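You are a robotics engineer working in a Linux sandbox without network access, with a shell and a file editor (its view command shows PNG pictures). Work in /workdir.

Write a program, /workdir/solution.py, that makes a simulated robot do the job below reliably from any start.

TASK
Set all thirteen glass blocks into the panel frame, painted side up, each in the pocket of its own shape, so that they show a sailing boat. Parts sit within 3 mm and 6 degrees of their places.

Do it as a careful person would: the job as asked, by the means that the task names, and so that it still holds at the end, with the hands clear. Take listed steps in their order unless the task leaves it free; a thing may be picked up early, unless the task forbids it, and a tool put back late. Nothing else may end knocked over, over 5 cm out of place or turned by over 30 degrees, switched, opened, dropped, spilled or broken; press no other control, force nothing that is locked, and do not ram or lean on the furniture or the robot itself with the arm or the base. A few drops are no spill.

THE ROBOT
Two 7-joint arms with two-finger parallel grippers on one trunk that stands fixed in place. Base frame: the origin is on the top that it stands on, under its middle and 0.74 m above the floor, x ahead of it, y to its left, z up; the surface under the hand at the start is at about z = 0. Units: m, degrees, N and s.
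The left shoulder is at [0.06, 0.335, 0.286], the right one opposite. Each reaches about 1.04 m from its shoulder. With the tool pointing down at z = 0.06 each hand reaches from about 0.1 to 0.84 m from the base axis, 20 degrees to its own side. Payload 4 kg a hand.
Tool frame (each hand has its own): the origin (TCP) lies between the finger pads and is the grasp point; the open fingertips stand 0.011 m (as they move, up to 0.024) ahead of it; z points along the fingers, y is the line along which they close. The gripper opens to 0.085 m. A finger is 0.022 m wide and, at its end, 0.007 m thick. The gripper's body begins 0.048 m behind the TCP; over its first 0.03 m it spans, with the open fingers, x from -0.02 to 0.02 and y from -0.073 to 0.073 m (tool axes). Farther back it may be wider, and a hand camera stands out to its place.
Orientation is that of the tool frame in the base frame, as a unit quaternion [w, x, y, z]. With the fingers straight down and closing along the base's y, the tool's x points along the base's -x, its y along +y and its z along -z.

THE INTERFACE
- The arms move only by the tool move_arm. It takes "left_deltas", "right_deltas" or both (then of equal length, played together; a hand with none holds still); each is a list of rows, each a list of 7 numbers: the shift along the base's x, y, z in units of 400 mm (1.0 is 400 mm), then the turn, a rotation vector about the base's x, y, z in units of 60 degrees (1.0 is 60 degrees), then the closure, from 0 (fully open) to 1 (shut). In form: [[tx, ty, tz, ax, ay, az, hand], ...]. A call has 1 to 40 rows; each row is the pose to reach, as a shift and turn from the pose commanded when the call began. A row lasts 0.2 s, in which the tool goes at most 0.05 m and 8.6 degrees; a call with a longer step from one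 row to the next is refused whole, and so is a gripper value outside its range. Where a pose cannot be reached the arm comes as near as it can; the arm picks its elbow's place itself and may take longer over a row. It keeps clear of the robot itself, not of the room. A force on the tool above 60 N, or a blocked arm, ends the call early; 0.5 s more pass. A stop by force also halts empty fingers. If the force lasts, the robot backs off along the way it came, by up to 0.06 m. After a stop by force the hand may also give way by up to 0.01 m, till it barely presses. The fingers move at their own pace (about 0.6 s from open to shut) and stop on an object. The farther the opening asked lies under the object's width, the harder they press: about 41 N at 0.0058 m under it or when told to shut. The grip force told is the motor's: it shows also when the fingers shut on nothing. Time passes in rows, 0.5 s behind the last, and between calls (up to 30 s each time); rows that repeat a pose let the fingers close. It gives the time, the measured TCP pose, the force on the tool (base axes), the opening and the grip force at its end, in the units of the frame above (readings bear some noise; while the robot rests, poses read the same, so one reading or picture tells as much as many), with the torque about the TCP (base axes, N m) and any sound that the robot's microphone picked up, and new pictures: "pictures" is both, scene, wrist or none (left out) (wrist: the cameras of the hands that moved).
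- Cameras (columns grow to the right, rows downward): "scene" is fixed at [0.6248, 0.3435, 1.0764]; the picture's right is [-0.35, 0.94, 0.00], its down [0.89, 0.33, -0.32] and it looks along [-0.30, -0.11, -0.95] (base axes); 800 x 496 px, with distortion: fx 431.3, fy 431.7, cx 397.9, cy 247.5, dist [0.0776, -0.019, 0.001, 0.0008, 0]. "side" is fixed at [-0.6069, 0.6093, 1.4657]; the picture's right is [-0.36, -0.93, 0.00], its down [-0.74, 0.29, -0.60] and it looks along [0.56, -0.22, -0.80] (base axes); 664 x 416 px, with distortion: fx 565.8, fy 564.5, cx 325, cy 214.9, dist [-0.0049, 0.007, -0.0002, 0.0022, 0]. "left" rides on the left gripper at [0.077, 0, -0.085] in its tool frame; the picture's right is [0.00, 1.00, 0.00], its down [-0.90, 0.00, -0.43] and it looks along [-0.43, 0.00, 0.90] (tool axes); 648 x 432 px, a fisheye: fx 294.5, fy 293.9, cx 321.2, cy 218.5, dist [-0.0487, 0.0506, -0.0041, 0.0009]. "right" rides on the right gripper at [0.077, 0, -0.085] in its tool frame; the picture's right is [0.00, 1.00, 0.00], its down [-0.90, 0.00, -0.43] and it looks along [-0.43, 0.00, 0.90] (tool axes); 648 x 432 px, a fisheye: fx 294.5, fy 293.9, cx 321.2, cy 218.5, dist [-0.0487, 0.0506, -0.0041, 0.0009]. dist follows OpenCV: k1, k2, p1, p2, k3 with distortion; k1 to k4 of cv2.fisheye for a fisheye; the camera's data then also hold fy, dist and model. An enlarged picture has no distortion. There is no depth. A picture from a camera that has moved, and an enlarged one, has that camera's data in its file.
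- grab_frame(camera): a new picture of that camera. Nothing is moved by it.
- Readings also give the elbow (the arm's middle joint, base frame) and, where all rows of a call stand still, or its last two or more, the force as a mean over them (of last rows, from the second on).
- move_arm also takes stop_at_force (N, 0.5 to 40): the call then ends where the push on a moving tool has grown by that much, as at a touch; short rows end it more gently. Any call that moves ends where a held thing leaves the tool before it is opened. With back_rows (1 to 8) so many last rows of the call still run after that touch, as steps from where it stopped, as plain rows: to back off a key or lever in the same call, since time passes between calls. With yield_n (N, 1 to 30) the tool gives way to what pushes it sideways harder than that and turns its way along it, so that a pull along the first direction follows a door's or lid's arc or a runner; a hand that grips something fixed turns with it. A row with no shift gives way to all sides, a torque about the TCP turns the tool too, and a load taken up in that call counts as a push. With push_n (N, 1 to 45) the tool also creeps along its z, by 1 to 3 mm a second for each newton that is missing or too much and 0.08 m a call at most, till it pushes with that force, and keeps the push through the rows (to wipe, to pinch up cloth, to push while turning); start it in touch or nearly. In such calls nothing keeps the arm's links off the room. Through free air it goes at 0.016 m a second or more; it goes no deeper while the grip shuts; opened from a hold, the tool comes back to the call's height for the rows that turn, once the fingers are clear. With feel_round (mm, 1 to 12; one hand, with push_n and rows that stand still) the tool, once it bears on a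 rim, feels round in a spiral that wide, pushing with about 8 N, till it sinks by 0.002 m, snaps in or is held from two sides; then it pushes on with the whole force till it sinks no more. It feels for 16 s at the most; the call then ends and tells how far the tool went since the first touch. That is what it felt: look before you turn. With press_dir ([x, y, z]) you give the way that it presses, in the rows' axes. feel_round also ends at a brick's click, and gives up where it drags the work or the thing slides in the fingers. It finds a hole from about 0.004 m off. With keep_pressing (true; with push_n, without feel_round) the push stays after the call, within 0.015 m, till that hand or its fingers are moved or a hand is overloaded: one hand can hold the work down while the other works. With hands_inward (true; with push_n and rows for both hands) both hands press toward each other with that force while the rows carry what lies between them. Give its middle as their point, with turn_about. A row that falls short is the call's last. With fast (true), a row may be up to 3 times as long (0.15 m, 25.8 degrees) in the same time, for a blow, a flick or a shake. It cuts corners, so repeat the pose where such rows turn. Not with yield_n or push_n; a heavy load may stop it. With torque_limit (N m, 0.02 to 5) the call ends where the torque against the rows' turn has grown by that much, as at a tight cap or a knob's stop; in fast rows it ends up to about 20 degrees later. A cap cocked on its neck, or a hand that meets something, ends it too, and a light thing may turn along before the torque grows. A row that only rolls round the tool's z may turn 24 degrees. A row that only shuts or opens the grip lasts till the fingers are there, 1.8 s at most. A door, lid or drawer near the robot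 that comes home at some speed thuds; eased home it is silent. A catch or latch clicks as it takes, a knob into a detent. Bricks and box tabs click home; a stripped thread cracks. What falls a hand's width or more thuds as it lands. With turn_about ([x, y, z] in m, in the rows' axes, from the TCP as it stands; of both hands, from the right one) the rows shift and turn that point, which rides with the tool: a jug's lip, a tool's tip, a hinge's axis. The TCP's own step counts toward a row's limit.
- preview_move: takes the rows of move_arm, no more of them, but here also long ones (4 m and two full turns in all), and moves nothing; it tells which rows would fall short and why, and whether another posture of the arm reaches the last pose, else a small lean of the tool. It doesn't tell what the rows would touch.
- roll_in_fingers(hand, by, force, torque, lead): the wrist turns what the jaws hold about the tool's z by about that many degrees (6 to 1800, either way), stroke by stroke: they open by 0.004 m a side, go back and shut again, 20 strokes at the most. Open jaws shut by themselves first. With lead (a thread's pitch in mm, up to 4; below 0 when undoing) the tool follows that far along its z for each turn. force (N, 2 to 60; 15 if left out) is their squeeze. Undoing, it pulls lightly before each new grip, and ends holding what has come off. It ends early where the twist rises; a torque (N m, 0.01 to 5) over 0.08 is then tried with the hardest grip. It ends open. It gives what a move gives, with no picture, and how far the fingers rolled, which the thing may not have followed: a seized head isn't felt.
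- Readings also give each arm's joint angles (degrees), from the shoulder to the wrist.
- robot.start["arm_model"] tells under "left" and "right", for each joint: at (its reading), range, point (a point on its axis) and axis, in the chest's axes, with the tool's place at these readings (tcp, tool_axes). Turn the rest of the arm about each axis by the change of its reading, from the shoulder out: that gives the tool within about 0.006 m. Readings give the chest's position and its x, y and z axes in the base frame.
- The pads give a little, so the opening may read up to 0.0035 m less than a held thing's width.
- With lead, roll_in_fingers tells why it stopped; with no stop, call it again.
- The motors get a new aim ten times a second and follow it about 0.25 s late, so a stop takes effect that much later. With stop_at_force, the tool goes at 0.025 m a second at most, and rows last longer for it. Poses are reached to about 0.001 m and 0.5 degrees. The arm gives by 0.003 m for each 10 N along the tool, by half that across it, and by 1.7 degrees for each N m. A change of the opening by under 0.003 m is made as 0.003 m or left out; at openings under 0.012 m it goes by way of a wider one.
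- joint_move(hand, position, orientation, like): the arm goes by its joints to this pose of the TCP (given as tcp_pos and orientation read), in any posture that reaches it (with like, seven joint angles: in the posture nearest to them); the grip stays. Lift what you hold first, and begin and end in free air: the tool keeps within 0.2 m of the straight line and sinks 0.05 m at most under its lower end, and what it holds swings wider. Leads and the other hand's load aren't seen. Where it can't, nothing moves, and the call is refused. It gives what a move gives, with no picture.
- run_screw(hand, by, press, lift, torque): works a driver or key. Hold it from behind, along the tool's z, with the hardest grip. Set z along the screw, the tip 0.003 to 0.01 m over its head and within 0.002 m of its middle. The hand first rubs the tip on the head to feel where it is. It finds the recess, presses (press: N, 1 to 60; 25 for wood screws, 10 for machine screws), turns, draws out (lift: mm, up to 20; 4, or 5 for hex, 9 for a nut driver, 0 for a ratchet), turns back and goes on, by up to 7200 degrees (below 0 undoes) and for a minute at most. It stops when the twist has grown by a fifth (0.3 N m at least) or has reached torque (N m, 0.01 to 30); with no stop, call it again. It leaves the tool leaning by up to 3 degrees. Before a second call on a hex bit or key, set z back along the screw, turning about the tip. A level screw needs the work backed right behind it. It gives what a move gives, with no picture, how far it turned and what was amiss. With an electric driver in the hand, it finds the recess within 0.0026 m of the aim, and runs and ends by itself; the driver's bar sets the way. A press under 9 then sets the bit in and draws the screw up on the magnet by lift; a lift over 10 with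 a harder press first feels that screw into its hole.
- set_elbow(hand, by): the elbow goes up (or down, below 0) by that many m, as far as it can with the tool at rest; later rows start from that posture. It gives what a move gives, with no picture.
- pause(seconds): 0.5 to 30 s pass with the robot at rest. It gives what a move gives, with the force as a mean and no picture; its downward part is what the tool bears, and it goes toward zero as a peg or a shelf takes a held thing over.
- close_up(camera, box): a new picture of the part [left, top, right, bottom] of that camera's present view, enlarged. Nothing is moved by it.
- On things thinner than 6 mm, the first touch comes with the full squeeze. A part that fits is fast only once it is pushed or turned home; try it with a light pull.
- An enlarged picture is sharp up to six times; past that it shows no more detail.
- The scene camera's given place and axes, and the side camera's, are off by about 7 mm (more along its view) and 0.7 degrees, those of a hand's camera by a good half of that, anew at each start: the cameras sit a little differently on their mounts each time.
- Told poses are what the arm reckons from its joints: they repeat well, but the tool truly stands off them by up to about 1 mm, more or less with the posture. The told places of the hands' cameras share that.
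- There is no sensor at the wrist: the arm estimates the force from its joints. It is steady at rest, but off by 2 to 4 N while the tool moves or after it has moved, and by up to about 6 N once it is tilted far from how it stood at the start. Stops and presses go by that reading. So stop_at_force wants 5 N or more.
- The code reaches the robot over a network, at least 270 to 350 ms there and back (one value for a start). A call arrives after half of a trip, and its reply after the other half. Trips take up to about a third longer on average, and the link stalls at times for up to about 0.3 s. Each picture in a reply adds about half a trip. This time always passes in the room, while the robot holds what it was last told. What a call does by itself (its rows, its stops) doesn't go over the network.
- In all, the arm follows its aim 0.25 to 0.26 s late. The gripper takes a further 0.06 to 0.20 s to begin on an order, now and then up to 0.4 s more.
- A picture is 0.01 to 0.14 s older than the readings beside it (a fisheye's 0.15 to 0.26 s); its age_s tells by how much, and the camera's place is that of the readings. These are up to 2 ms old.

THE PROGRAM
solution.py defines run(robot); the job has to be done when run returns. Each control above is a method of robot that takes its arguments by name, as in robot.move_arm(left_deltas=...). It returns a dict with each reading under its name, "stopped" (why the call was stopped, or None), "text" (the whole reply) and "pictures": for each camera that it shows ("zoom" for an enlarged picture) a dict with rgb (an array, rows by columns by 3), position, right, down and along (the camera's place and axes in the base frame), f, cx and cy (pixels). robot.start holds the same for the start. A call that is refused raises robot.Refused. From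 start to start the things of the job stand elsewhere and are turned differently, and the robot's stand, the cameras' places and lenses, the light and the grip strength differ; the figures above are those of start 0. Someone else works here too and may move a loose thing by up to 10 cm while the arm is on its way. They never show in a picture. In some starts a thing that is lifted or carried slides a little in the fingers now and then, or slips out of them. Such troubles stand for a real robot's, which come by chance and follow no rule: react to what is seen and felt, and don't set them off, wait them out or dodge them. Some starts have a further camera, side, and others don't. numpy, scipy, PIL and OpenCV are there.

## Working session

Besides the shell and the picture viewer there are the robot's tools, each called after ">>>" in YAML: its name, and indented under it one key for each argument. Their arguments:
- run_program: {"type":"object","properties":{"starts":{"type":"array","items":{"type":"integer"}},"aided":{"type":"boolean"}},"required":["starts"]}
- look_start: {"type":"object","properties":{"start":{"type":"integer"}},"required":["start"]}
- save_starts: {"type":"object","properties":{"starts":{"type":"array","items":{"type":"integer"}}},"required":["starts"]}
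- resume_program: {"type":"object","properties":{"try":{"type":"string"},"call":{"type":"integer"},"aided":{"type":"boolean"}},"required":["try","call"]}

Start 0 reads:
time_s: 0.0
left_tcp_pos: [0.4553, 0.5305, 0.2966]
left_orientation: [0.0, 0.0, 1.0, -0.001]
left_contact_force: [0.0, 0.0, 0.0]
left_moment: [0.0, 0.0, 0.0]
left_width: 0.0852
left_grip_force: 0.0
left_joint angles: [-2.3, 21.0, 35.9, 85.9, -12.5, 77.2, -140.8]
left_elbow: [0.214, 0.343, 0.6771]
right_tcp_pos: [0.3736, 0.0462, 0.3155]
right_orientation: [0.0, 0.0, 1.0, 0.001]
right_contact_force: [0.0, 0.0, 0.0]
right_moment: [0.0, 0.0, 0.0]
right_width: 0.0852
right_grip_force: 0.0
right_joint angles: [50.9, 25.0, 1.4, 72.7, -0.6, 82.2, 130.4]
right_elbow: [0.1761, -0.1949, 0.6668]
chest position: [-0.0001, 0.0, 0.2859]
chest axes: [[1.0, -0.0002, 0.0], [0.0002, 1.0, 0.0], [0.0, 0.0, 1.0]]
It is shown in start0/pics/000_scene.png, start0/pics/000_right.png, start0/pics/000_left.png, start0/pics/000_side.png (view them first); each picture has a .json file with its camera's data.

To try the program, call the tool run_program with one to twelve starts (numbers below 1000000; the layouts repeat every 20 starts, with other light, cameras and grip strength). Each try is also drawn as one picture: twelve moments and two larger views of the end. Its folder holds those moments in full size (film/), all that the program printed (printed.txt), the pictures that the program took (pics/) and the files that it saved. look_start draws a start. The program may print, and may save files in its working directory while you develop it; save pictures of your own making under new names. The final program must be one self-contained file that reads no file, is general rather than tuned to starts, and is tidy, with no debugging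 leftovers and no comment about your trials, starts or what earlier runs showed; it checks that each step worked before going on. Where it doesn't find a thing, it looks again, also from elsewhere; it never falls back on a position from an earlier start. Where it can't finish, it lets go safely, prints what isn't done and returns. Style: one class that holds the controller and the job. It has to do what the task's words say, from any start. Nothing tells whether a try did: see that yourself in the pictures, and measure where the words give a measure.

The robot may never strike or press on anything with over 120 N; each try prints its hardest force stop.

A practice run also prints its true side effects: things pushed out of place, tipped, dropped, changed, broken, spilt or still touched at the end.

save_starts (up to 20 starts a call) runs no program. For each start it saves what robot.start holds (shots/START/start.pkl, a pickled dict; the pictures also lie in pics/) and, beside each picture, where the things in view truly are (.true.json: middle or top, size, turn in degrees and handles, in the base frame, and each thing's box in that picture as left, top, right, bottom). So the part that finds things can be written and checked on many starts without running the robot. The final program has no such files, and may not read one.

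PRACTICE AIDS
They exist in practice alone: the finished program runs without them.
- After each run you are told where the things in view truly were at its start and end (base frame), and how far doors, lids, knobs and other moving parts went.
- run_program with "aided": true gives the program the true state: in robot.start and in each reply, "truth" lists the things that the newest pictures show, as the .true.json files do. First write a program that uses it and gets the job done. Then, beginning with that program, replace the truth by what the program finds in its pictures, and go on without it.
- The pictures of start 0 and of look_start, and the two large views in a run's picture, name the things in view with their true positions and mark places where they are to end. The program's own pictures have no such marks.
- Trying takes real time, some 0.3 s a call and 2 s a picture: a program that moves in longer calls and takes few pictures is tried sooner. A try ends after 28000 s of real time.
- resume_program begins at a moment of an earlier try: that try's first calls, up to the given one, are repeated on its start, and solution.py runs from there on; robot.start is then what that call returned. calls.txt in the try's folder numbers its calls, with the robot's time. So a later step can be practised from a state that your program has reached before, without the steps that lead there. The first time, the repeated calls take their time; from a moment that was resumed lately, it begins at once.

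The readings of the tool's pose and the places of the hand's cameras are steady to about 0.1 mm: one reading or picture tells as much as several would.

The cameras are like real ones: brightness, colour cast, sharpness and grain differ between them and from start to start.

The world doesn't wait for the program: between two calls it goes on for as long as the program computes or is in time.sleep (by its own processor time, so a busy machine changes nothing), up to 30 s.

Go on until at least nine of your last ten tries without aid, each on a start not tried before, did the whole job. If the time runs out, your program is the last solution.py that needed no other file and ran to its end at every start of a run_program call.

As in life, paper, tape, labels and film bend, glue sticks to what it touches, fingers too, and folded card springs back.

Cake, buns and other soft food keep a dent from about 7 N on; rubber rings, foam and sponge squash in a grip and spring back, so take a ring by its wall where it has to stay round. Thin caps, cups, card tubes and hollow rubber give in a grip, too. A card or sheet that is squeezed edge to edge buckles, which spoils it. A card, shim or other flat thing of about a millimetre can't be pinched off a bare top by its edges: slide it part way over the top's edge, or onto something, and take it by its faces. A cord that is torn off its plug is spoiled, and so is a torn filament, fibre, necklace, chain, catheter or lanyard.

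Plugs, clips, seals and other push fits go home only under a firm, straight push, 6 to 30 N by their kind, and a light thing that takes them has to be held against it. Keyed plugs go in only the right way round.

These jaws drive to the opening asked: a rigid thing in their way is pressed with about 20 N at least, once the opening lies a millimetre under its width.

```bash
cd /workdir; ls -laR . | head -50; cat start0/pics/*.json | head -200; nproc; free -g; python3 -V; python3 -c "import cv2, scipy, numpy; print(cv2.__version__, scipy.__version__, numpy.__version__)"
```

```text
.:
total 16
drwxr-xr-x  4 agent agent 4096 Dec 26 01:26 .
drwxr-xr-x 22 root  root  4096 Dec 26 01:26 ..
drwxr-xr-x  2 agent agent 4096 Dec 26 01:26 pics
drwxr-xr-x  3 agent agent 4096 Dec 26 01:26 start0

./pics:
total 8
drwxr-xr-x 2 agent agent 4096 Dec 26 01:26 .
drwxr-xr-x 4 agent agent 4096 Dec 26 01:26 ..

./start0:
total 12
drwxr-xr-x 3 agent agent 4096 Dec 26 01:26 .
drwxr-xr-x 4 agent agent 4096 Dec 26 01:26 ..
drwxr-xr-x 2 agent agent 4096 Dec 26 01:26 pics

./start0/pics:
total 1668
drwxr-xr-x 2 agent agent   4096 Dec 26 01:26 .
drwxr-xr-x 3 agent agent   4096 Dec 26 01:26 ..
-rw-r--r-- 1 agent agent    274 Jan  1  1970 000_left.json
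-rw-r--r-- 1 agent agent 435000 Jan  1  1970 000_left.png
-rw-r--r-- 1 agent agent    267 Jan  1  1970 000_right.json
-rw-r--r-- 1 agent agent 382926 Jan  1  1970 000_right.png
-rw-r--r-- 1 agent agent    273 Jan  1  1970 000_scene.json
-rw-r--r-- 1 agent agent 497689 Jan  1  1970 000_scene.png
-rw-r--r-- 1 agent agent    278 Jan  1  1970 000_side.json
-rw-r--r-- 1 agent agent 357707 Jan  1  1970 000_side.png
{"position": [0.3782, 0.5297, 0.3816], "right": [-0.0005, 1.0, -0.0008], "down": [0.9026, 0.0009, 0.4306], "along": [0.4306, -0.0005, -0.9026], "f": 294.5, "cx": 321.2, "cy": 218.5, "fy": 293.9, "dist": [-0.0487, 0.0506, -0.0041, 0.0009], "model": "fisheye", "age_s": 0.179}{"position": [0.2971, 0.0462, 0.3995], "right": [0.0, 1.0, 0.002], "down": [0.9025, -0.0008, 0.4307], "along": [0.4307, 0.0018, -0.9025], "f": 294.5, "cx": 321.2, "cy": 218.5, "fy": 293.9, "dist": [-0.0487, 0.0506, -0.0041, 0.0009], "model": "fisheye", "age_s": 0.18}{"position": [0.6248, 0.3435, 1.0764], "right": [-0.3494, 0.937, 0.0], "down": [0.8889, 0.3314, -0.3163], "along": [-0.2963, -0.1105, -0.9487], "f": 431.3, "cx": 397.9, "cy": 247.5, "fy": 431.7, "dist": [0.0776, -0.019, 0.001, 0.0008, 0], "model": "radial", "age_s": 0.046}{"position": [-0.6069, 0.6093, 1.4657], "right": [-0.3642, -0.9313, 0.0], "down": [-0.7438, 0.2909, -0.6018], "along": [0.5604, -0.2191, -0.7987], "f": 565.8, "cx": 325.0, "cy": 214.9, "fy": 564.5, "dist": [-0.0049, 0.007, -0.0002, 0.0022, 0], "model": "radial", "age_s": 0.047}2
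               total        used        free      shared  buff/cache   available
Mem:               3           0           3           0           0           3
Swap:              0           0           0
Python 3.13.15
4.12.0 1.16.1 2.3.5
```

View /workdir/start0/pics/000_scene.png

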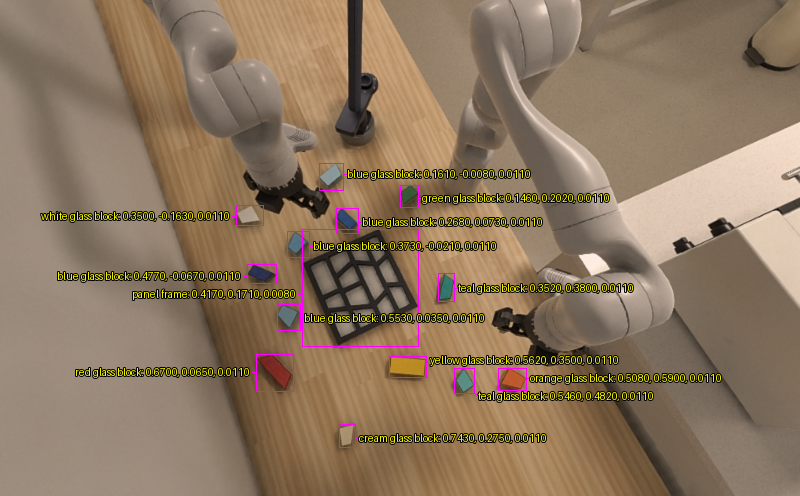

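View /workdir/start0/pics/000_right.png

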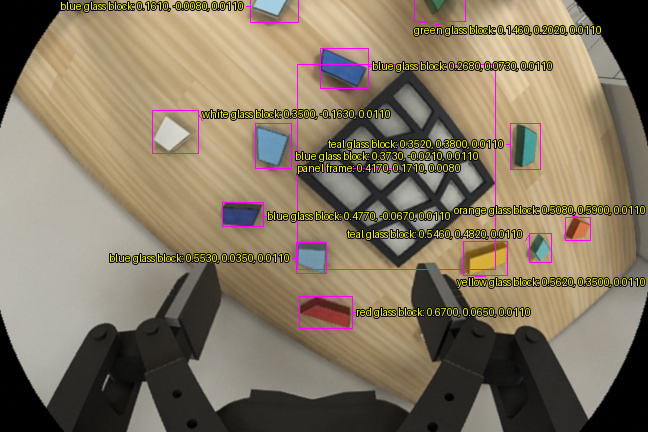

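View /workdir/start0/pics/000_left.png

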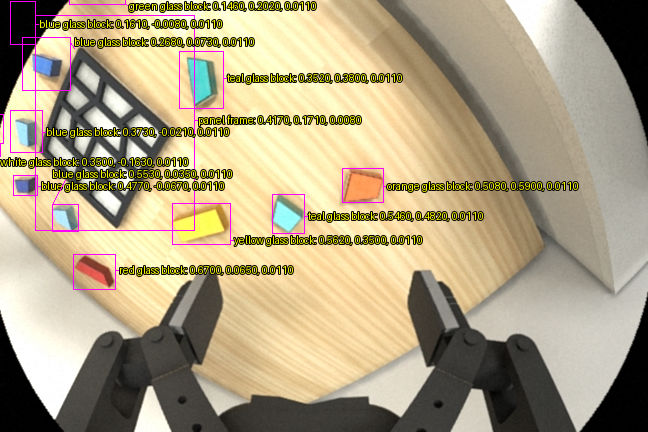

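View /workdir/start0/pics/000_side.png

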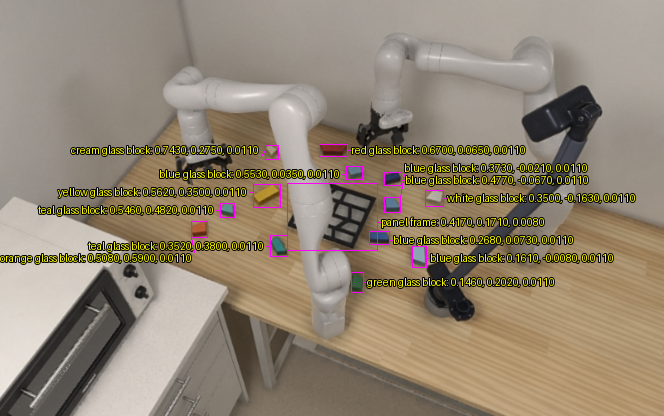

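>>> save_starts:
  starts: [0,1,2,3,4,5,6,7,8,9,10,11,12,13,14,15,16,17,18,19]

```text
shots/0: start.pkl, pics/000_scene.true.json, pics/000_right.true.json, pics/000_left.true.json, pics/000_side.true.json
shots/1: start.pkl, pics/000_scene.true.json, pics/000_right.true.json, pics/000_left.true.json, pics/000_side.true.json
shots/2: start.pkl, pics/000_scene.true.json, pics/000_right.true.json, pics/000_left.true.json, pics/000_side.true.json
shots/3: start.pkl, pics/000_scene.true.json, pics/000_right.true.json, pics/000_left.true.json, pics/000_side.true.json
shots/4: start.pkl, pics/000_scene.true.json, pics/000_right.true.json, pics/000_left.true.json, pics/000_side.true.json
shots/5: start.pkl, pics/000_scene.true.json, pics/000_right.true.json, pics/000_left.true.json, pics/000_side.true.json
shots/6: start.pkl, pics/000_scene.true.json, pics/000_right.true.json, pics/000_left.true.json, pics/000_side.true.json
shots/7: start.pkl, pics/000_scene.true.json, pics/000_right.true.json, pics/000_left.true.json, pics/000_side.true.json
shots/8: start.pkl, pics/000_scene.true.json, pics/000_right.true.json, pics/000_left.true.json, pics/000_side.true.json
shots/9: start.pkl, pics/000_scene.true.json, pics/000_right.true.json, pics/000_left.true.json, pics/000_side.true.json
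shots/10: start.pkl, pics/000_scene.true.json, pics/000_right.true.json, pics/000_left.true.json, pics/000_side.true.json
shots/11: start.pkl, pics/000_scene.true.json, pics/000_right.true.json, pics/000_left.true.json, pics/000_side.true.json
shots/12: start.pkl, pics/000_scene.true.json, pics/000_right.true.json, pics/000_left.true.json, pics/000_side.true.json
shots/13: start.pkl, pics/000_scene.true.json, pics/000_right.true.json, pics/000_left.true.json, pics/000_side.true.json
shots/14: start.pkl, pics/000_scene.true.json, pics/000_right.true.json, pics/000_left.true.json, pics/000_side.true.json
shots/15: start.pkl, pics/000_scene.true.json, pics/000_right.true.json, pics/000_left.true.json, pics/000_side.true.json
shots/16: start.pkl, pics/000_scene.true.json, pics/000_right.true.json, pics/000_left.true.json, pics/000_side.true.json
shots/17: start.pkl, pics/000_scene.true.json, pics/000_right.true.json, pics/000_left.true.json, pics/000_side.true.json
shots/18: start.pkl, pics/000_scene.true.json, pics/000_right.true.json, pics/000_left.true.json, pics/000_side.true.json
shots/19: start.pkl, pics/000_scene.true.json, pics/000_right.true.json, pics/000_left.true.json, pics/000_side.true.json
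```

```bash
cd /workdir; ls -R shots/0; cat shots/0/pics/000_scene.true.json; echo; python3 -c "
import pickle,pprint
d=pickle.load(open('shots/0/start.pkl','rb'))
for k,v in d.items():
    if k=='pictures':
        for c,p in v.items(): print(c,{a:(b.shape if hasattr(b,'shape') and a=='rgb' else b) for a,b in p.items()})
    else: print(k,':',v)
"
```

```text
shots/0:
pics
start.pkl

shots/0/pics:
000_left.json
000_left.png
000_left.true.json
000_right.json
000_right.png
000_right.true.json
000_scene.json
000_scene.png
000_scene.true.json
000_side.json
000_side.png
000_side.true.json
{"time_s": 0.0, "things": [{"name": "panel frame", "centre": [0.417, 0.171, 0.008], "size": [0.226, 0.214, 0.015], "yaw": -134.0, "tilt": 0, "foot_top_z": [0.0, 0.015], "box": [302, 229, 418, 346]}, {"name": "blue glass block", "centre": [0.477, -0.067, 0.011], "size": [0.059, 0.029, 0.022], "yaw": 86.0, "tilt": 0, "foot_top_z": [0.0, 0.022], "box": [247, 264, 276, 283]}, {"name": "teal glass block", "centre": [0.352, 0.38, 0.011], "size": [0.069, 0.029, 0.022], "yaw": 7.0, "tilt": 0, "foot_top_z": [0.0, 0.022], "box": [438, 273, 454, 301]}, {"name": "blue glass block", "centre": [0.268, 0.073, 0.011], "size": [0.062, 0.029, 0.022], "yaw": 65.0, "tilt": 0, "foot_top_z": [0.0, 0.022], "box": [336, 208, 358, 233]}, {"name": "teal glass block", "centre": [0.546, 0.482, 0.011], "size": [0.045, 0.033, 0.022], "yaw": -129.0, "tilt": 0, "foot_top_z": [0.0, 0.022], "box": [454, 368, 474, 393]}, {"name": "red glass block", "centre": [0.67, 0.065, 0.011], "size": [0.101, 0.033, 0.022], "yaw": -114.0, "tilt": 0, "foot_top_z": [0.0, 0.022], "box": [256, 354, 293, 391]}, {"name": "green glass block", "centre": [0.146, 0.202, 0.011], "size": [0.054, 0.033, 0.022], "yaw": 149.0, "tilt": 0, "foot_top_z":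 [0.0, 0.022], "box": [400, 185, 418, 207]}, {"name": "blue glass block", "centre": [0.553, 0.035, 0.011], "size": [0.046, 0.045, 0.022], "yaw": -4.0, "tilt": 0, "foot_top_z": [0.0, 0.022], "box": [277, 304, 300, 330]}, {"name": "white glass block", "centre": [0.35, -0.163, 0.011], "size": [0.052, 0.045, 0.022], "yaw": -129.0, "tilt": 0, "foot_top_z": [0.0, 0.022], "box": [236, 205, 263, 225]}, {"name": "orange glass block", "centre": [0.508, 0.59, 0.011], "size": [0.044, 0.045, 0.022], "yaw": -12.0, "tilt": 0, "foot_top_z": [0.0, 0.022], "box": [498, 368, 526, 390]}, {"name": "blue glass block", "centre": [0.373, -0.021, 0.011], "size": [0.046, 0.045, 0.022], "yaw": 70.0, "tilt": 0, "foot_top_z": [0.0, 0.022], "box": [287, 231, 309, 257]}, {"name": "blue glass block", "centre": [0.161, -0.008, 0.011], "size": [0.064, 0.039, 0.022], "yaw": 154.0, "tilt": 0, "foot_top_z": [0.0, 0.022], "box": [319, 163, 343, 190]}, {"name": "cream glass block", "centre": [0.743, 0.275, 0.011], "size": [0.036, 0.039, 0.022], "yaw": -58.0, "tilt": 0, "foot_top_z": [0.0, 0.022], "box": [339, 424, 355, 447]}, {"name": "yellow glass block", "centre": [0.562, 0.35, 0.011], "size": [0.083, 0.039, 0.022], "yaw": 105.0, "tilt": 0, "foot_top_z": [0.0, 0.022], "box": [389, 356, 426, 377]}]}
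stopped : None
text : time_s: 0.0
left_tcp_pos: [0.4553, 0.5305, 0.2966]
left_orientation: [0.0, 0.0, 1.0, -0.001]
left_contact_force: [0.0, 0.0, 0.0]
left_moment: [0.0, 0.0, 0.0]
left_width: 0.0852
left_grip_force: 0.0
left_joint angles: [-2.3, 21.0, 35.9, 85.9, -12.5, 77.2, -140.8]
left_elbow: [0.214, 0.343, 0.6771]
right_tcp_pos: [0.3736, 0.0462, 0.3155]
right_orientation: [0.0, 0.0, 1.0, 0.001]
right_contact_force: [0.0, 0.0, 0.0]
right_moment: [0.0, 0.0, 0.0]
right_width: 0.0852
right_grip_force: 0.0
right_joint angles: [50.9, 25.0, 1.4, 72.7, -0.6, 82.2, 130.4]
right_elbow: [0.1761, -0.1949, 0.6668]
chest position: [-0.0001, 0.0, 0.2859]
chest axes: [[1.0, -0.0002, 0.0], [0.0002, 1.0, 0.0], [0.0, 0.0, 1.0]]
time_s : 0.0
left_tcp_pos : [0.4553, 0.5305, 0.2966]
left_orientation : [0.0, 0.0, 1.0, -0.001]
left_contact_force : [0.0, 0.0, 0.0]
left_moment : [0.0, 0.0, 0.0]
left_width : 0.0852
left_grip_force : 0.0
left_joint angles : [-2.3, 21.0, 35.9, 85.9, -12.5, 77.2, -140.8]
left_elbow : [0.214, 0.343, 0.6771]
right_tcp_pos : [0.3736, 0.0462, 0.3155]
right_orientation : [0.0, 0.0, 1.0, 0.001]
right_contact_force : [0.0, 0.0, 0.0]
right_moment : [0.0, 0.0, 0.0]
right_width : 0.0852
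right_grip_force : 0.0
right_joint angles : [50.9, 25.0, 1.4, 72.7, -0.6, 82.2, 130.4]
right_elbow : [0.1761, -0.1949, 0.6668]
chest position : [-0.0001, 0.0, 0.2859]
chest axes : [[1.0, -0.0002, 0.0], [0.0002, 1.0, 0.0], [0.0, 0.0, 1.0]]
scene {'position': array([0.6248, 0.3435, 1.0764]), 'right': array([-0.3494,  0.937 ,  0.    ]), 'down': array([ 0.8889,  0.3314, -0.3163]), 'along': array([-0.2963, -0.1105, -0.9487]), 'f': 431.3, 'cx': 397.9, 'cy': 247.5, 'fy': 431.7, 'dist': array([ 0.0776, -0.019 ,  0.001 ,  0.0008,  0.    ]), 'model': 'radial', 'age_s': 0.046, 'rgb': (496, 800, 3)}
right {'position': array([0.2971, 0.0462, 0.3995]), 'right': array([0.   , 1.   , 0.002]), 'down': array([ 9.025e-01, -8.000e-04,  4.307e-01]), 'along': array([ 0.4307,  0.0018, -0.9025]), 'f': 294.5, 'cx': 321.2, 'cy': 218.5, 'fy': 293.9, 'dist': array([-0.0487,  0.0506, -0.0041,  0.0009]), 'model': 'fisheye', 'age_s': 0.18, 'rgb': (432, 648, 3)}
left {'position': array([0.3782, 0.5297, 0.3816]), 'right': array([-5.e-04,  1.e+00, -8.e-04]), 'down': array([9.026e-01, 9.000e-04, 4.306e-01]), 'along': array([ 4.306e-01, -5.000e-04, -9.026e-01]), 'f': 294.5, 'cx': 321.2, 'cy': 218.5, 'fy': 293.9, 'dist': array([-0.0487,  0.0506, -0.0041,  0.0009]), 'model': 'fisheye', 'age_s': 0.179, 'rgb': (432, 648, 3)}
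side {'position': array([-0.6069,  0.6093,  1.4657]), 'right': array([-0.3642, -0.9313,  0.    ]), 'down': array([-0.7438,  0.2909, -0.6018]), 'along': array([ 0.5604, -0.2191, -0.7987]), 'f': 565.8, 'cx': 325.0, 'cy': 214.9, 'fy': 564.5, 'dist': array([-0.0049,  0.007 , -0.0002,  0.0022,  0.    ]), 'model': 'radial', 'age_s': 0.047, 'rgb': (416, 664, 3)}
arm_model : {'left': {'at': [-2.3, 20.98, 35.91, 85.91, -12.54, 77.18, -140.84], 'range': [[-175.0, 175.0], [-126.0, 126.0], [-175.0, 175.0], [2.0, 145.0], [-175.0, 175.0], [-117.0, 117.0], [-175.0, 175.0]], 'point': [[0.06, 0.33, -0.1283], [0.0598, 0.3354, 0.0], [0.1348, 0.3448, 0.1965], [0.2137, 0.3428, 0.3916], [0.375, 0.4661, 0.3438], [0.4551, 0.5312, 0.3202], [0.4553, 0.5308, 0.1528]], 'axis': [[0.0, 0.0, -1.0], [-0.0401, 0.9992, 0.0], [0.3577, 0.0144, 0.9337], [-0.5797, 0.7873, 0.21], [0.7558, 0.6158, -0.2226], [-0.632, 0.775, -0.0017], [0.0004, -0.0018, -1.0]], 'slides': [False, False, False, False, False, False, False], 'tcp': [0.4554, 0.5305, 0.0108], 'tool_axes': [[-1.0, -0.0005, -0.0004], [-0.0006, 1.0, -0.0018], [0.0004, -0.0018, -1.0]]}, 'right': {'at': [50.91, 24.98, 1.4, 72.72, -0.6, 82.23, 130.43], 'range': [[-175.0, 175.0], [-126.0, 126.0], [-175.0, 175.0], [2.0, 145.0], [-175.0, 175.0], [-117.0, 117.0], [-175.0, 175.0]], 'point': [[0.06, -0.33, -0.1283], [0.0642, -0.3334, 0.0], [0.1251, -0.2684, 0.1907], [0.1763, -0.1953, 0.3814], [0.3054, -0.034, 0.3534], [0.3734, 0.046, 0.3392], [0.3734, 0.0463, 0.1717]], 'axis': [[0.0, 0.0, 1.0], [-0.7762, 0.6305, 0.0], [-0.2663, -0.3278, -0.9064], [-0.762, 0.6475, -0.0103], [-0.6428, -0.7543, 0.134], [-0.7611, 0.6486, 0.0], [-0.0008, -0.0009, 1.0]], 'slides': [False, False, False, False, False, False, False], 'tcp': [0.3735, 0.0464, 0.0297], 'tool_axes': [[-1.0, 0.0002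, -0.0008], [0.0002, 1.0, 0.0009], [0.0008, 0.0009, -1.0]]}}
```

```bash
cd /workdir; python3 -c "
import pickle,json,glob
for s in range(20):
    d=pickle.load(open(f'shots/{s}/start.pkl','rb'))
    th={}
    for f in glob.glob(f'shots/{s}/pics/*.true.json'):
        for t in json.load(open(f))['things']:
            th[(t['name'],tuple(t['centre']))]=t
    print('START',s,list(d['pictures']),d['left_tcp_pos'],d['right_tcp_pos'],d['chest position'],d['arm_model']['left']['point'][1], d['pictures']['scene']['position'], len(th))
    if s<6:
      for t in th.values(): print('   ',t['name'],t['centre'],t['size'],t['yaw'],t['tilt'])
    else:
      for t in th.values():
        if 'glass' not in t['name'] or t['tilt']!=0: print('   ',t['name'],t['centre'],t['size'],t['yaw'],t['tilt'])
"
python3 -c "
import cv2,numpy as np
ims=[cv2.imread(f'shots/{s}/pics/000_scene.png') for s in range(20)]
print([i.shape for i in ims])
for k in range(0,20,4):
    a=[cv2.resize(i,(800,496)) for i in ims[k:k+4]]
    cv2.imwrite(f'/tmp/m{k}.png',np.vstack([np.hstack(a[:2]),np.hstack(a[2:])]))
"
```

```text
START 0 ['scene', 'right', 'left', 'side'] [0.4553, 0.5305, 0.2966] [0.3736, 0.0462, 0.3155] [-0.0001, 0.0, 0.2859] [0.0598, 0.3354, 0.0] [0.6248 0.3435 1.0764] 14
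    panel frame [0.417, 0.171, 0.008] [0.226, 0.214, 0.015] -134.0 0
    blue glass block [0.477, -0.067, 0.011] [0.059, 0.029, 0.022] 86.0 0
    teal glass block [0.352, 0.38, 0.011] [0.069, 0.029, 0.022] 7.0 0
    blue glass block [0.268, 0.073, 0.011] [0.062, 0.029, 0.022] 65.0 0
    teal glass block [0.546, 0.482, 0.011] [0.045, 0.033, 0.022] -129.0 0
    red glass block [0.67, 0.065, 0.011] [0.101, 0.033, 0.022] -114.0 0
    green glass block [0.146, 0.202, 0.011] [0.054, 0.033, 0.022] 149.0 0
    blue glass block [0.553, 0.035, 0.011] [0.046, 0.045, 0.022] -4.0 0
    white glass block [0.35, -0.163, 0.011] [0.052, 0.045, 0.022] -129.0 0
    orange glass block [0.508, 0.59, 0.011] [0.044, 0.045, 0.022] -12.0 0
    blue glass block [0.373, -0.021, 0.011] [0.046, 0.045, 0.022] 70.0 0
    blue glass block [0.161, -0.008, 0.011] [0.064, 0.039, 0.022] 154.0 0
    cream glass block [0.743, 0.275, 0.011] [0.036, 0.039, 0.022] -58.0 0
    yellow glass block [0.562, 0.35, 0.011] [0.083, 0.039, 0.022] 105.0 0
START 1 ['scene', 'right', 'left', 'side'] [0.4513, 0.3031, 0.3136] [0.4527, -0.0803, 0.3362] [0.0, 0.0002, 0.2859] [0.0562, 0.3338, 0.0] [-0.0078  0.1895  1.0537] 14
    panel frame [0.31, 0.07, 0.008] [0.226, 0.214, 0.015] -90.0 0
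    blue glass block [0.496, -0.017, 0.011] [0.059, 0.029, 0.022] -73.0 0
    teal glass block [0.374, 0.426, 0.011] [0.069, 0.029, 0.022] 84.0 0
    blue glass block [0.195, -0.121, 0.011] [0.062, 0.029, 0.022] 8.0 0
    teal glass block [0.178, 0.471, 0.011] [0.045, 0.033, 0.022] 171.0 0
    red glass block [0.511, 0.202, 0.011] [0.101, 0.033, 0.022] 172.0 0
    green glass block [0.298, -0.16, 0.011] [0.054, 0.033, 0.022] -40.0 0
    blue glass block [0.447, 0.324, 0.011] [0.046, 0.045, 0.022] -155.0 0
    white glass block [0.504, -0.093, 0.011] [0.052, 0.045, 0.022] 1.0 0
    orange glass block [0.083, 0.105, 0.011] [0.044, 0.045, 0.022] -10.0 0
    blue glass block [0.069, -0.115, 0.011] [0.046, 0.045, 0.022] -125.0 0
    blue glass block [0.333, -0.281, 0.011] [0.064, 0.039, 0.022] -89.0 0
    cream glass block [0.345, 0.283, 0.011] [0.036, 0.039, 0.022] -59.0 0
    yellow glass block [0.513, 0.103, 0.011] [0.083, 0.039, 0.022] 33.0 0
START 2 ['scene', 'right', 'left', 'side'] [0.4472, 0.1073, 0.2601] [0.4276, -0.3361, 0.3227] [0.0, -0.0001, 0.2858] [0.0611, 0.3353, 0.0] [-0.036   0.0308  1.0404] 14
    panel frame [0.32, -0.015, 0.008] [0.226, 0.214, 0.015] -89.0 0
    blue glass block [0.463, -0.191, 0.011] [0.059, 0.029, 0.022] -67.0 0
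    teal glass block [0.025, 0.243, 0.011] [0.069, 0.029, 0.022] -8.0 0
    blue glass block [0.357, -0.251, 0.011] [0.062, 0.029, 0.022] 2.0 0
    teal glass block [0.393, 0.25, 0.011] [0.045, 0.033, 0.022] 82.0 0
    red glass block [0.572, 0.069, 0.011] [0.101, 0.033, 0.022] 83.0 0
    green glass block [0.536, -0.33, 0.011] [0.054, 0.033, 0.022] -78.0 0
    blue glass block [0.275, 0.305, 0.011] [0.046, 0.045, 0.022] -18.0 0
    white glass block [0.181, -0.266, 0.011] [0.052, 0.045, 0.022] -112.0 0
    orange glass block [0.216, 0.187, 0.011] [0.044, 0.045, 0.022] -52.0 0
    blue glass block [0.16, -0.144, 0.011] [0.046, 0.045, 0.022] -117.0 0
    blue glass block [0.485, -0.071, 0.011] [0.064, 0.039, 0.022] -159.0 0
    cream glass block [0.117, 0.085, 0.011] [0.036, 0.039, 0.022] 93.0 0
    yellow glass block [0.497, 0.261, 0.011] [0.083, 0.039, 0.022] 142.0 0
START 3 ['scene', 'right', 'left', 'side'] [0.4867, 0.2421, 0.2453] [0.4492, -0.0935, 0.2438] [0.0, -0.0001, 0.2858] [0.0589, 0.3353, 0.0] [-0.0378 -0.1334  1.0032] 14
    panel frame [0.31, 0.07, 0.008] [0.226, 0.214, 0.015] -90.0 0
    blue glass block [0.375, -0.199, 0.011] [0.059, 0.029, 0.022] -78.0 0
    teal glass block [0.105, -0.004, 0.011] [0.069, 0.029, 0.022] 79.0 0
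    blue glass block [0.483, -0.225, 0.011] [0.062, 0.029, 0.022] 51.0 0
    teal glass block [0.54, 0.027, 0.011] [0.045, 0.033, 0.022] -54.0 0
    red glass block [0.548, 0.192, 0.011] [0.101, 0.033, 0.022] -25.0 0
    green glass block [0.16, -0.11, 0.011] [0.054, 0.033, 0.022] -131.0 0
    blue glass block [0.123, 0.091, 0.011] [0.046, 0.045, 0.022] 20.0 0
    white glass block [0.498, -0.082, 0.011] [0.052, 0.045, 0.022] -138.0 0
    orange glass block [0.42, 0.249, 0.011] [0.044, 0.045, 0.022] 128.0 0
    blue glass block [0.469, 0.043, 0.011] [0.046, 0.045, 0.022] -3.0 0
    blue glass block [0.241, -0.233, 0.011] [0.064, 0.039, 0.022] 95.0 0
    cream glass block [0.572, 0.309, 0.011] [0.036, 0.039, 0.022] -164.0 0
    yellow glass block [0.2, 0.308, 0.011] [0.083, 0.039, 0.022] 105.0 0
START 4 ['scene', 'right', 'left', 'side'] [0.434, 0.3281, 0.2582] [0.3743, -0.036, 0.3287] [0.0, -0.0, 0.2859] [0.0559, 0.3335, 0.0] [-0.0758 -0.0275  0.9925] 14
    panel frame [0.493, 0.014, 0.008] [0.226, 0.214, 0.015] -97.0 0
    blue glass block [0.494, -0.173, 0.011] [0.059, 0.029, 0.022] -170.0 0
    teal glass block [0.336, 0.28, 0.011] [0.069, 0.029, 0.022] -60.0 0
    blue glass block [0.316, -0.054, 0.011] [0.062, 0.029, 0.022] -7.0 0
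    teal glass block [0.054, 0.141, 0.011] [0.045, 0.033, 0.022] -117.0 0
    red glass block [0.438, 0.251, 0.011] [0.101, 0.033, 0.022] -107.0 0
    green glass block [0.141, -0.034, 0.011] [0.054, 0.033, 0.022] 98.0 0
    blue glass block [0.299, 0.1, 0.011] [0.046, 0.045, 0.022] 111.0 0
    white glass block [0.141, -0.184, 0.011] [0.052, 0.045, 0.022] 153.0 0
    orange glass block [0.437, 0.361, 0.011] [0.044, 0.045, 0.022] -37.0 0
    blue glass block [0.184, 0.071, 0.011] [0.046, 0.045, 0.022] 50.0 0
    blue glass block [0.315, -0.174, 0.011] [0.064, 0.039, 0.022] -32.0 0
    cream glass block [0.523, 0.215, 0.011] [0.036, 0.039, 0.022] 129.0 0
    yellow glass block [0.209, 0.339, 0.011] [0.083, 0.039, 0.022] -8.0 0
START 5 ['scene', 'right', 'left', 'side'] [0.4421, 0.1254, 0.3307] [0.4947, -0.2255, 0.2972] [0.0001, 0.0001, 0.2857] [0.0609, 0.3353, 0.0] [ 0.0864 -0.1973  1.0954] 14
    panel frame [0.206, -0.027, 0.008] [0.226, 0.214, 0.015] -67.0 0
    blue glass block [0.419, -0.215, 0.011] [0.059, 0.029, 0.022] -48.0 0
    teal glass block [0.323, 0.169, 0.011] [0.069, 0.029, 0.022] -92.0 0
    blue glass block [0.492, -0.279, 0.011] [0.062, 0.029, 0.022] 89.0 0
    teal glass block [0.468, 0.154, 0.011] [0.045, 0.033, 0.022] -170.0 0
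    red glass block [0.476, -0.091, 0.011] [0.101, 0.033, 0.022] 66.0 0
    green glass block [0.167, -0.236, 0.011] [0.054, 0.033, 0.022] -152.0 0
    blue glass block [0.263, 0.319, 0.011] [0.046, 0.045, 0.022] 89.0 0
    white glass block [0.33, -0.35, 0.011] [0.052, 0.045, 0.022] 125.0 0
    orange glass block [0.068, 0.179, 0.011] [0.044, 0.045, 0.022] -116.0 0
    blue glass block [0.433, 0.064, 0.011] [0.046, 0.045, 0.022] 156.0 0
    blue glass block [0.585, -0.209, 0.011] [0.064, 0.039, 0.022] 100.0 0
    cream glass block [0.409, 0.231, 0.011] [0.036, 0.039, 0.022] 42.0 0
    yellow glass block [0.538, 0.297, 0.011] [0.083, 0.039, 0.022] 81.0 0
START 6 ['scene', 'right', 'left', 'side'] [0.4527, 0.0816, 0.3216] [0.5287, -0.2801, 0.2748] [-0.0, -0.0, 0.2857] [0.0617, 0.3351, 0.0] [ 0.3225 -0.1097  1.0764] 14
    panel frame [0.401, -0.017, 0.008] [0.226, 0.214, 0.015] 0.0 0
START 7 ['scene', 'right', 'left', 'side'] [0.5463, 0.4371, 0.2524] [0.3667, -0.0851, 0.3278] [-0.0, 0.0, 0.286] [0.0608, 0.3353, 0.0] [ 0.3003 -0.0118  1.4654] 14
    panel frame [0.31, 0.07, 0.008] [0.226, 0.214, 0.015] -90.0 0
START 8 ['scene', 'right', 'left', 'side'] [0.4556, 0.0618, 0.2428] [0.5161, -0.3562, 0.2655] [-0.0, -0.0002, 0.2858] [0.0619, 0.335, 0.0] [-0.0072  0.1343  0.9733] 14
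    panel frame [0.323, -0.126, 0.008] [0.226, 0.214, 0.015] -91.0 0
START 9 ['scene', 'right', 'left', 'side'] [0.4882, 0.5089, 0.2656] [0.3692, 0.0729, 0.2645] [-0.0, -0.0001, 0.2859] [0.06, 0.3354, 0.0] [0.6104 0.4123 0.9962] 14
    panel frame [0.375, 0.29, 0.008] [0.226, 0.214, 0.015] -135.0 0
START 10 ['scene', 'right', 'left', 'side'] [0.4259, 0.5857, 0.2931] [0.3758, 0.0192, 0.2519] [-0.0, 0.0001, 0.2859] [0.0582, 0.3351, 0.0] [0.616  0.3781 1.0804] 14
    panel frame [0.426, 0.277, 0.008] [0.226, 0.214, 0.015] -129.0 0
START 11 ['scene', 'right', 'left', 'side'] [0.4968, 0.2217, 0.2903] [0.5007, -0.2115, 0.2551] [0.0001, -0.0001, 0.2859] [0.0577, 0.3348, 0.0] [-0.1044  0.1446  1.1107] 14
    panel frame [0.31, -0.03, 0.008] [0.226, 0.214, 0.015] -90.0 0
START 12 ['scene', 'right', 'left', 'side'] [0.4469, 0.5476, 0.2622] [0.3764, 0.0055, 0.2775] [-0.0001, 0.0001, 0.2859] [0.0593, 0.3353, 0.0] [0.5575 0.1769 1.1461] 14
    panel frame [0.382, 0.287, 0.008] [0.226, 0.214, 0.015] -138.0 0
START 13 ['scene', 'right', 'left', 'side'] [0.4668, 0.2794, 0.2715] [0.4516, -0.0874, 0.2758] [0.0002, 0.0002, 0.2857] [0.0567, 0.3342, 0.0] [0.1736 0.2314 1.0739] 14
    panel frame [0.35, 0.096, 0.008] [0.226, 0.214, 0.015] -136.0 0
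START 14 ['scene', 'right', 'left', 'side'] [0.4162, 0.6169, 0.3092] [0.3749, 0.0303, 0.321] [-0.0001, -0.0, 0.2858] [0.0578, 0.3349, 0.0] [0.2795 0.1799 1.0957] 14
    panel frame [0.432, 0.446, 0.008] [0.226, 0.214, 0.015] 55.0 0
START 15 ['scene', 'right', 'left', 'side'] [0.3683, 0.4463, 0.3217] [0.3759, 0.0133, 0.2819] [-0.0002, -0.0, 0.2857] [0.0599, 0.3354, 0.0] [0.713  0.3729 1.0663] 14
    panel frame [0.413, 0.328, 0.008] [0.226, 0.214, 0.015] -48.0 0
START 16 ['scene', 'right', 'left', 'side'] [0.4514, 0.0866, 0.3022] [0.4838, -0.248, 0.287] [-0.0001, -0.0001, 0.2858] [0.0617, 0.3351, 0.0] [-0.0343  0.0501  1.1124] 14
    panel frame [0.33, -0.061, 0.008] [0.226, 0.214, 0.015] -87.0 0
START 17 ['scene', 'right', 'left', 'side'] [0.4364, 0.1441, 0.3018] [0.4339, -0.1519, 0.2653] [-0.0002, -0.0, 0.286] [0.0603, 0.3354, 0.0] [-0.1172  0.0266  1.0078] 14
    panel frame [0.31, -0.03, 0.008] [0.226, 0.214, 0.015] -90.0 0
START 18 ['scene', 'right', 'left', 'side'] [0.5347, 0.42, 0.2919] [0.3748, -0.031, 0.2738] [0.0, -0.0, 0.2859] [0.0621, 0.335, 0.0] [ 0.5254 -0.2274  1.3857] 14
    panel frame [0.31, 0.14, 0.008] [0.226, 0.214, 0.015] 99.0 0
START 19 ['scene', 'right', 'left', 'side'] [0.453, 0.4346, 0.2436] [0.3724, 0.0485, 0.2536] [-0.0001, 0.0, 0.2859] [0.0616, 0.3351, 0.0] [ 0.3866 -0.0882  1.0989] 14
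    panel frame [0.433, 0.205, 0.008] [0.226, 0.214, 0.015] -134.0 0
[(496, 800, 3), (496, 800, 3), (496, 800, 3), (496, 800, 3), (496, 800, 3), (496, 800, 3), (496, 800, 3), (496, 800, 3), (496, 800, 3), (496, 800, 3), (496, 800, 3), (496, 800, 3), (496, 800, 3), (496, 800, 3), (496, 800, 3), (496, 800, 3), (496, 800, 3), (496, 800, 3), (496, 800, 3), (496, 800, 3)]
```

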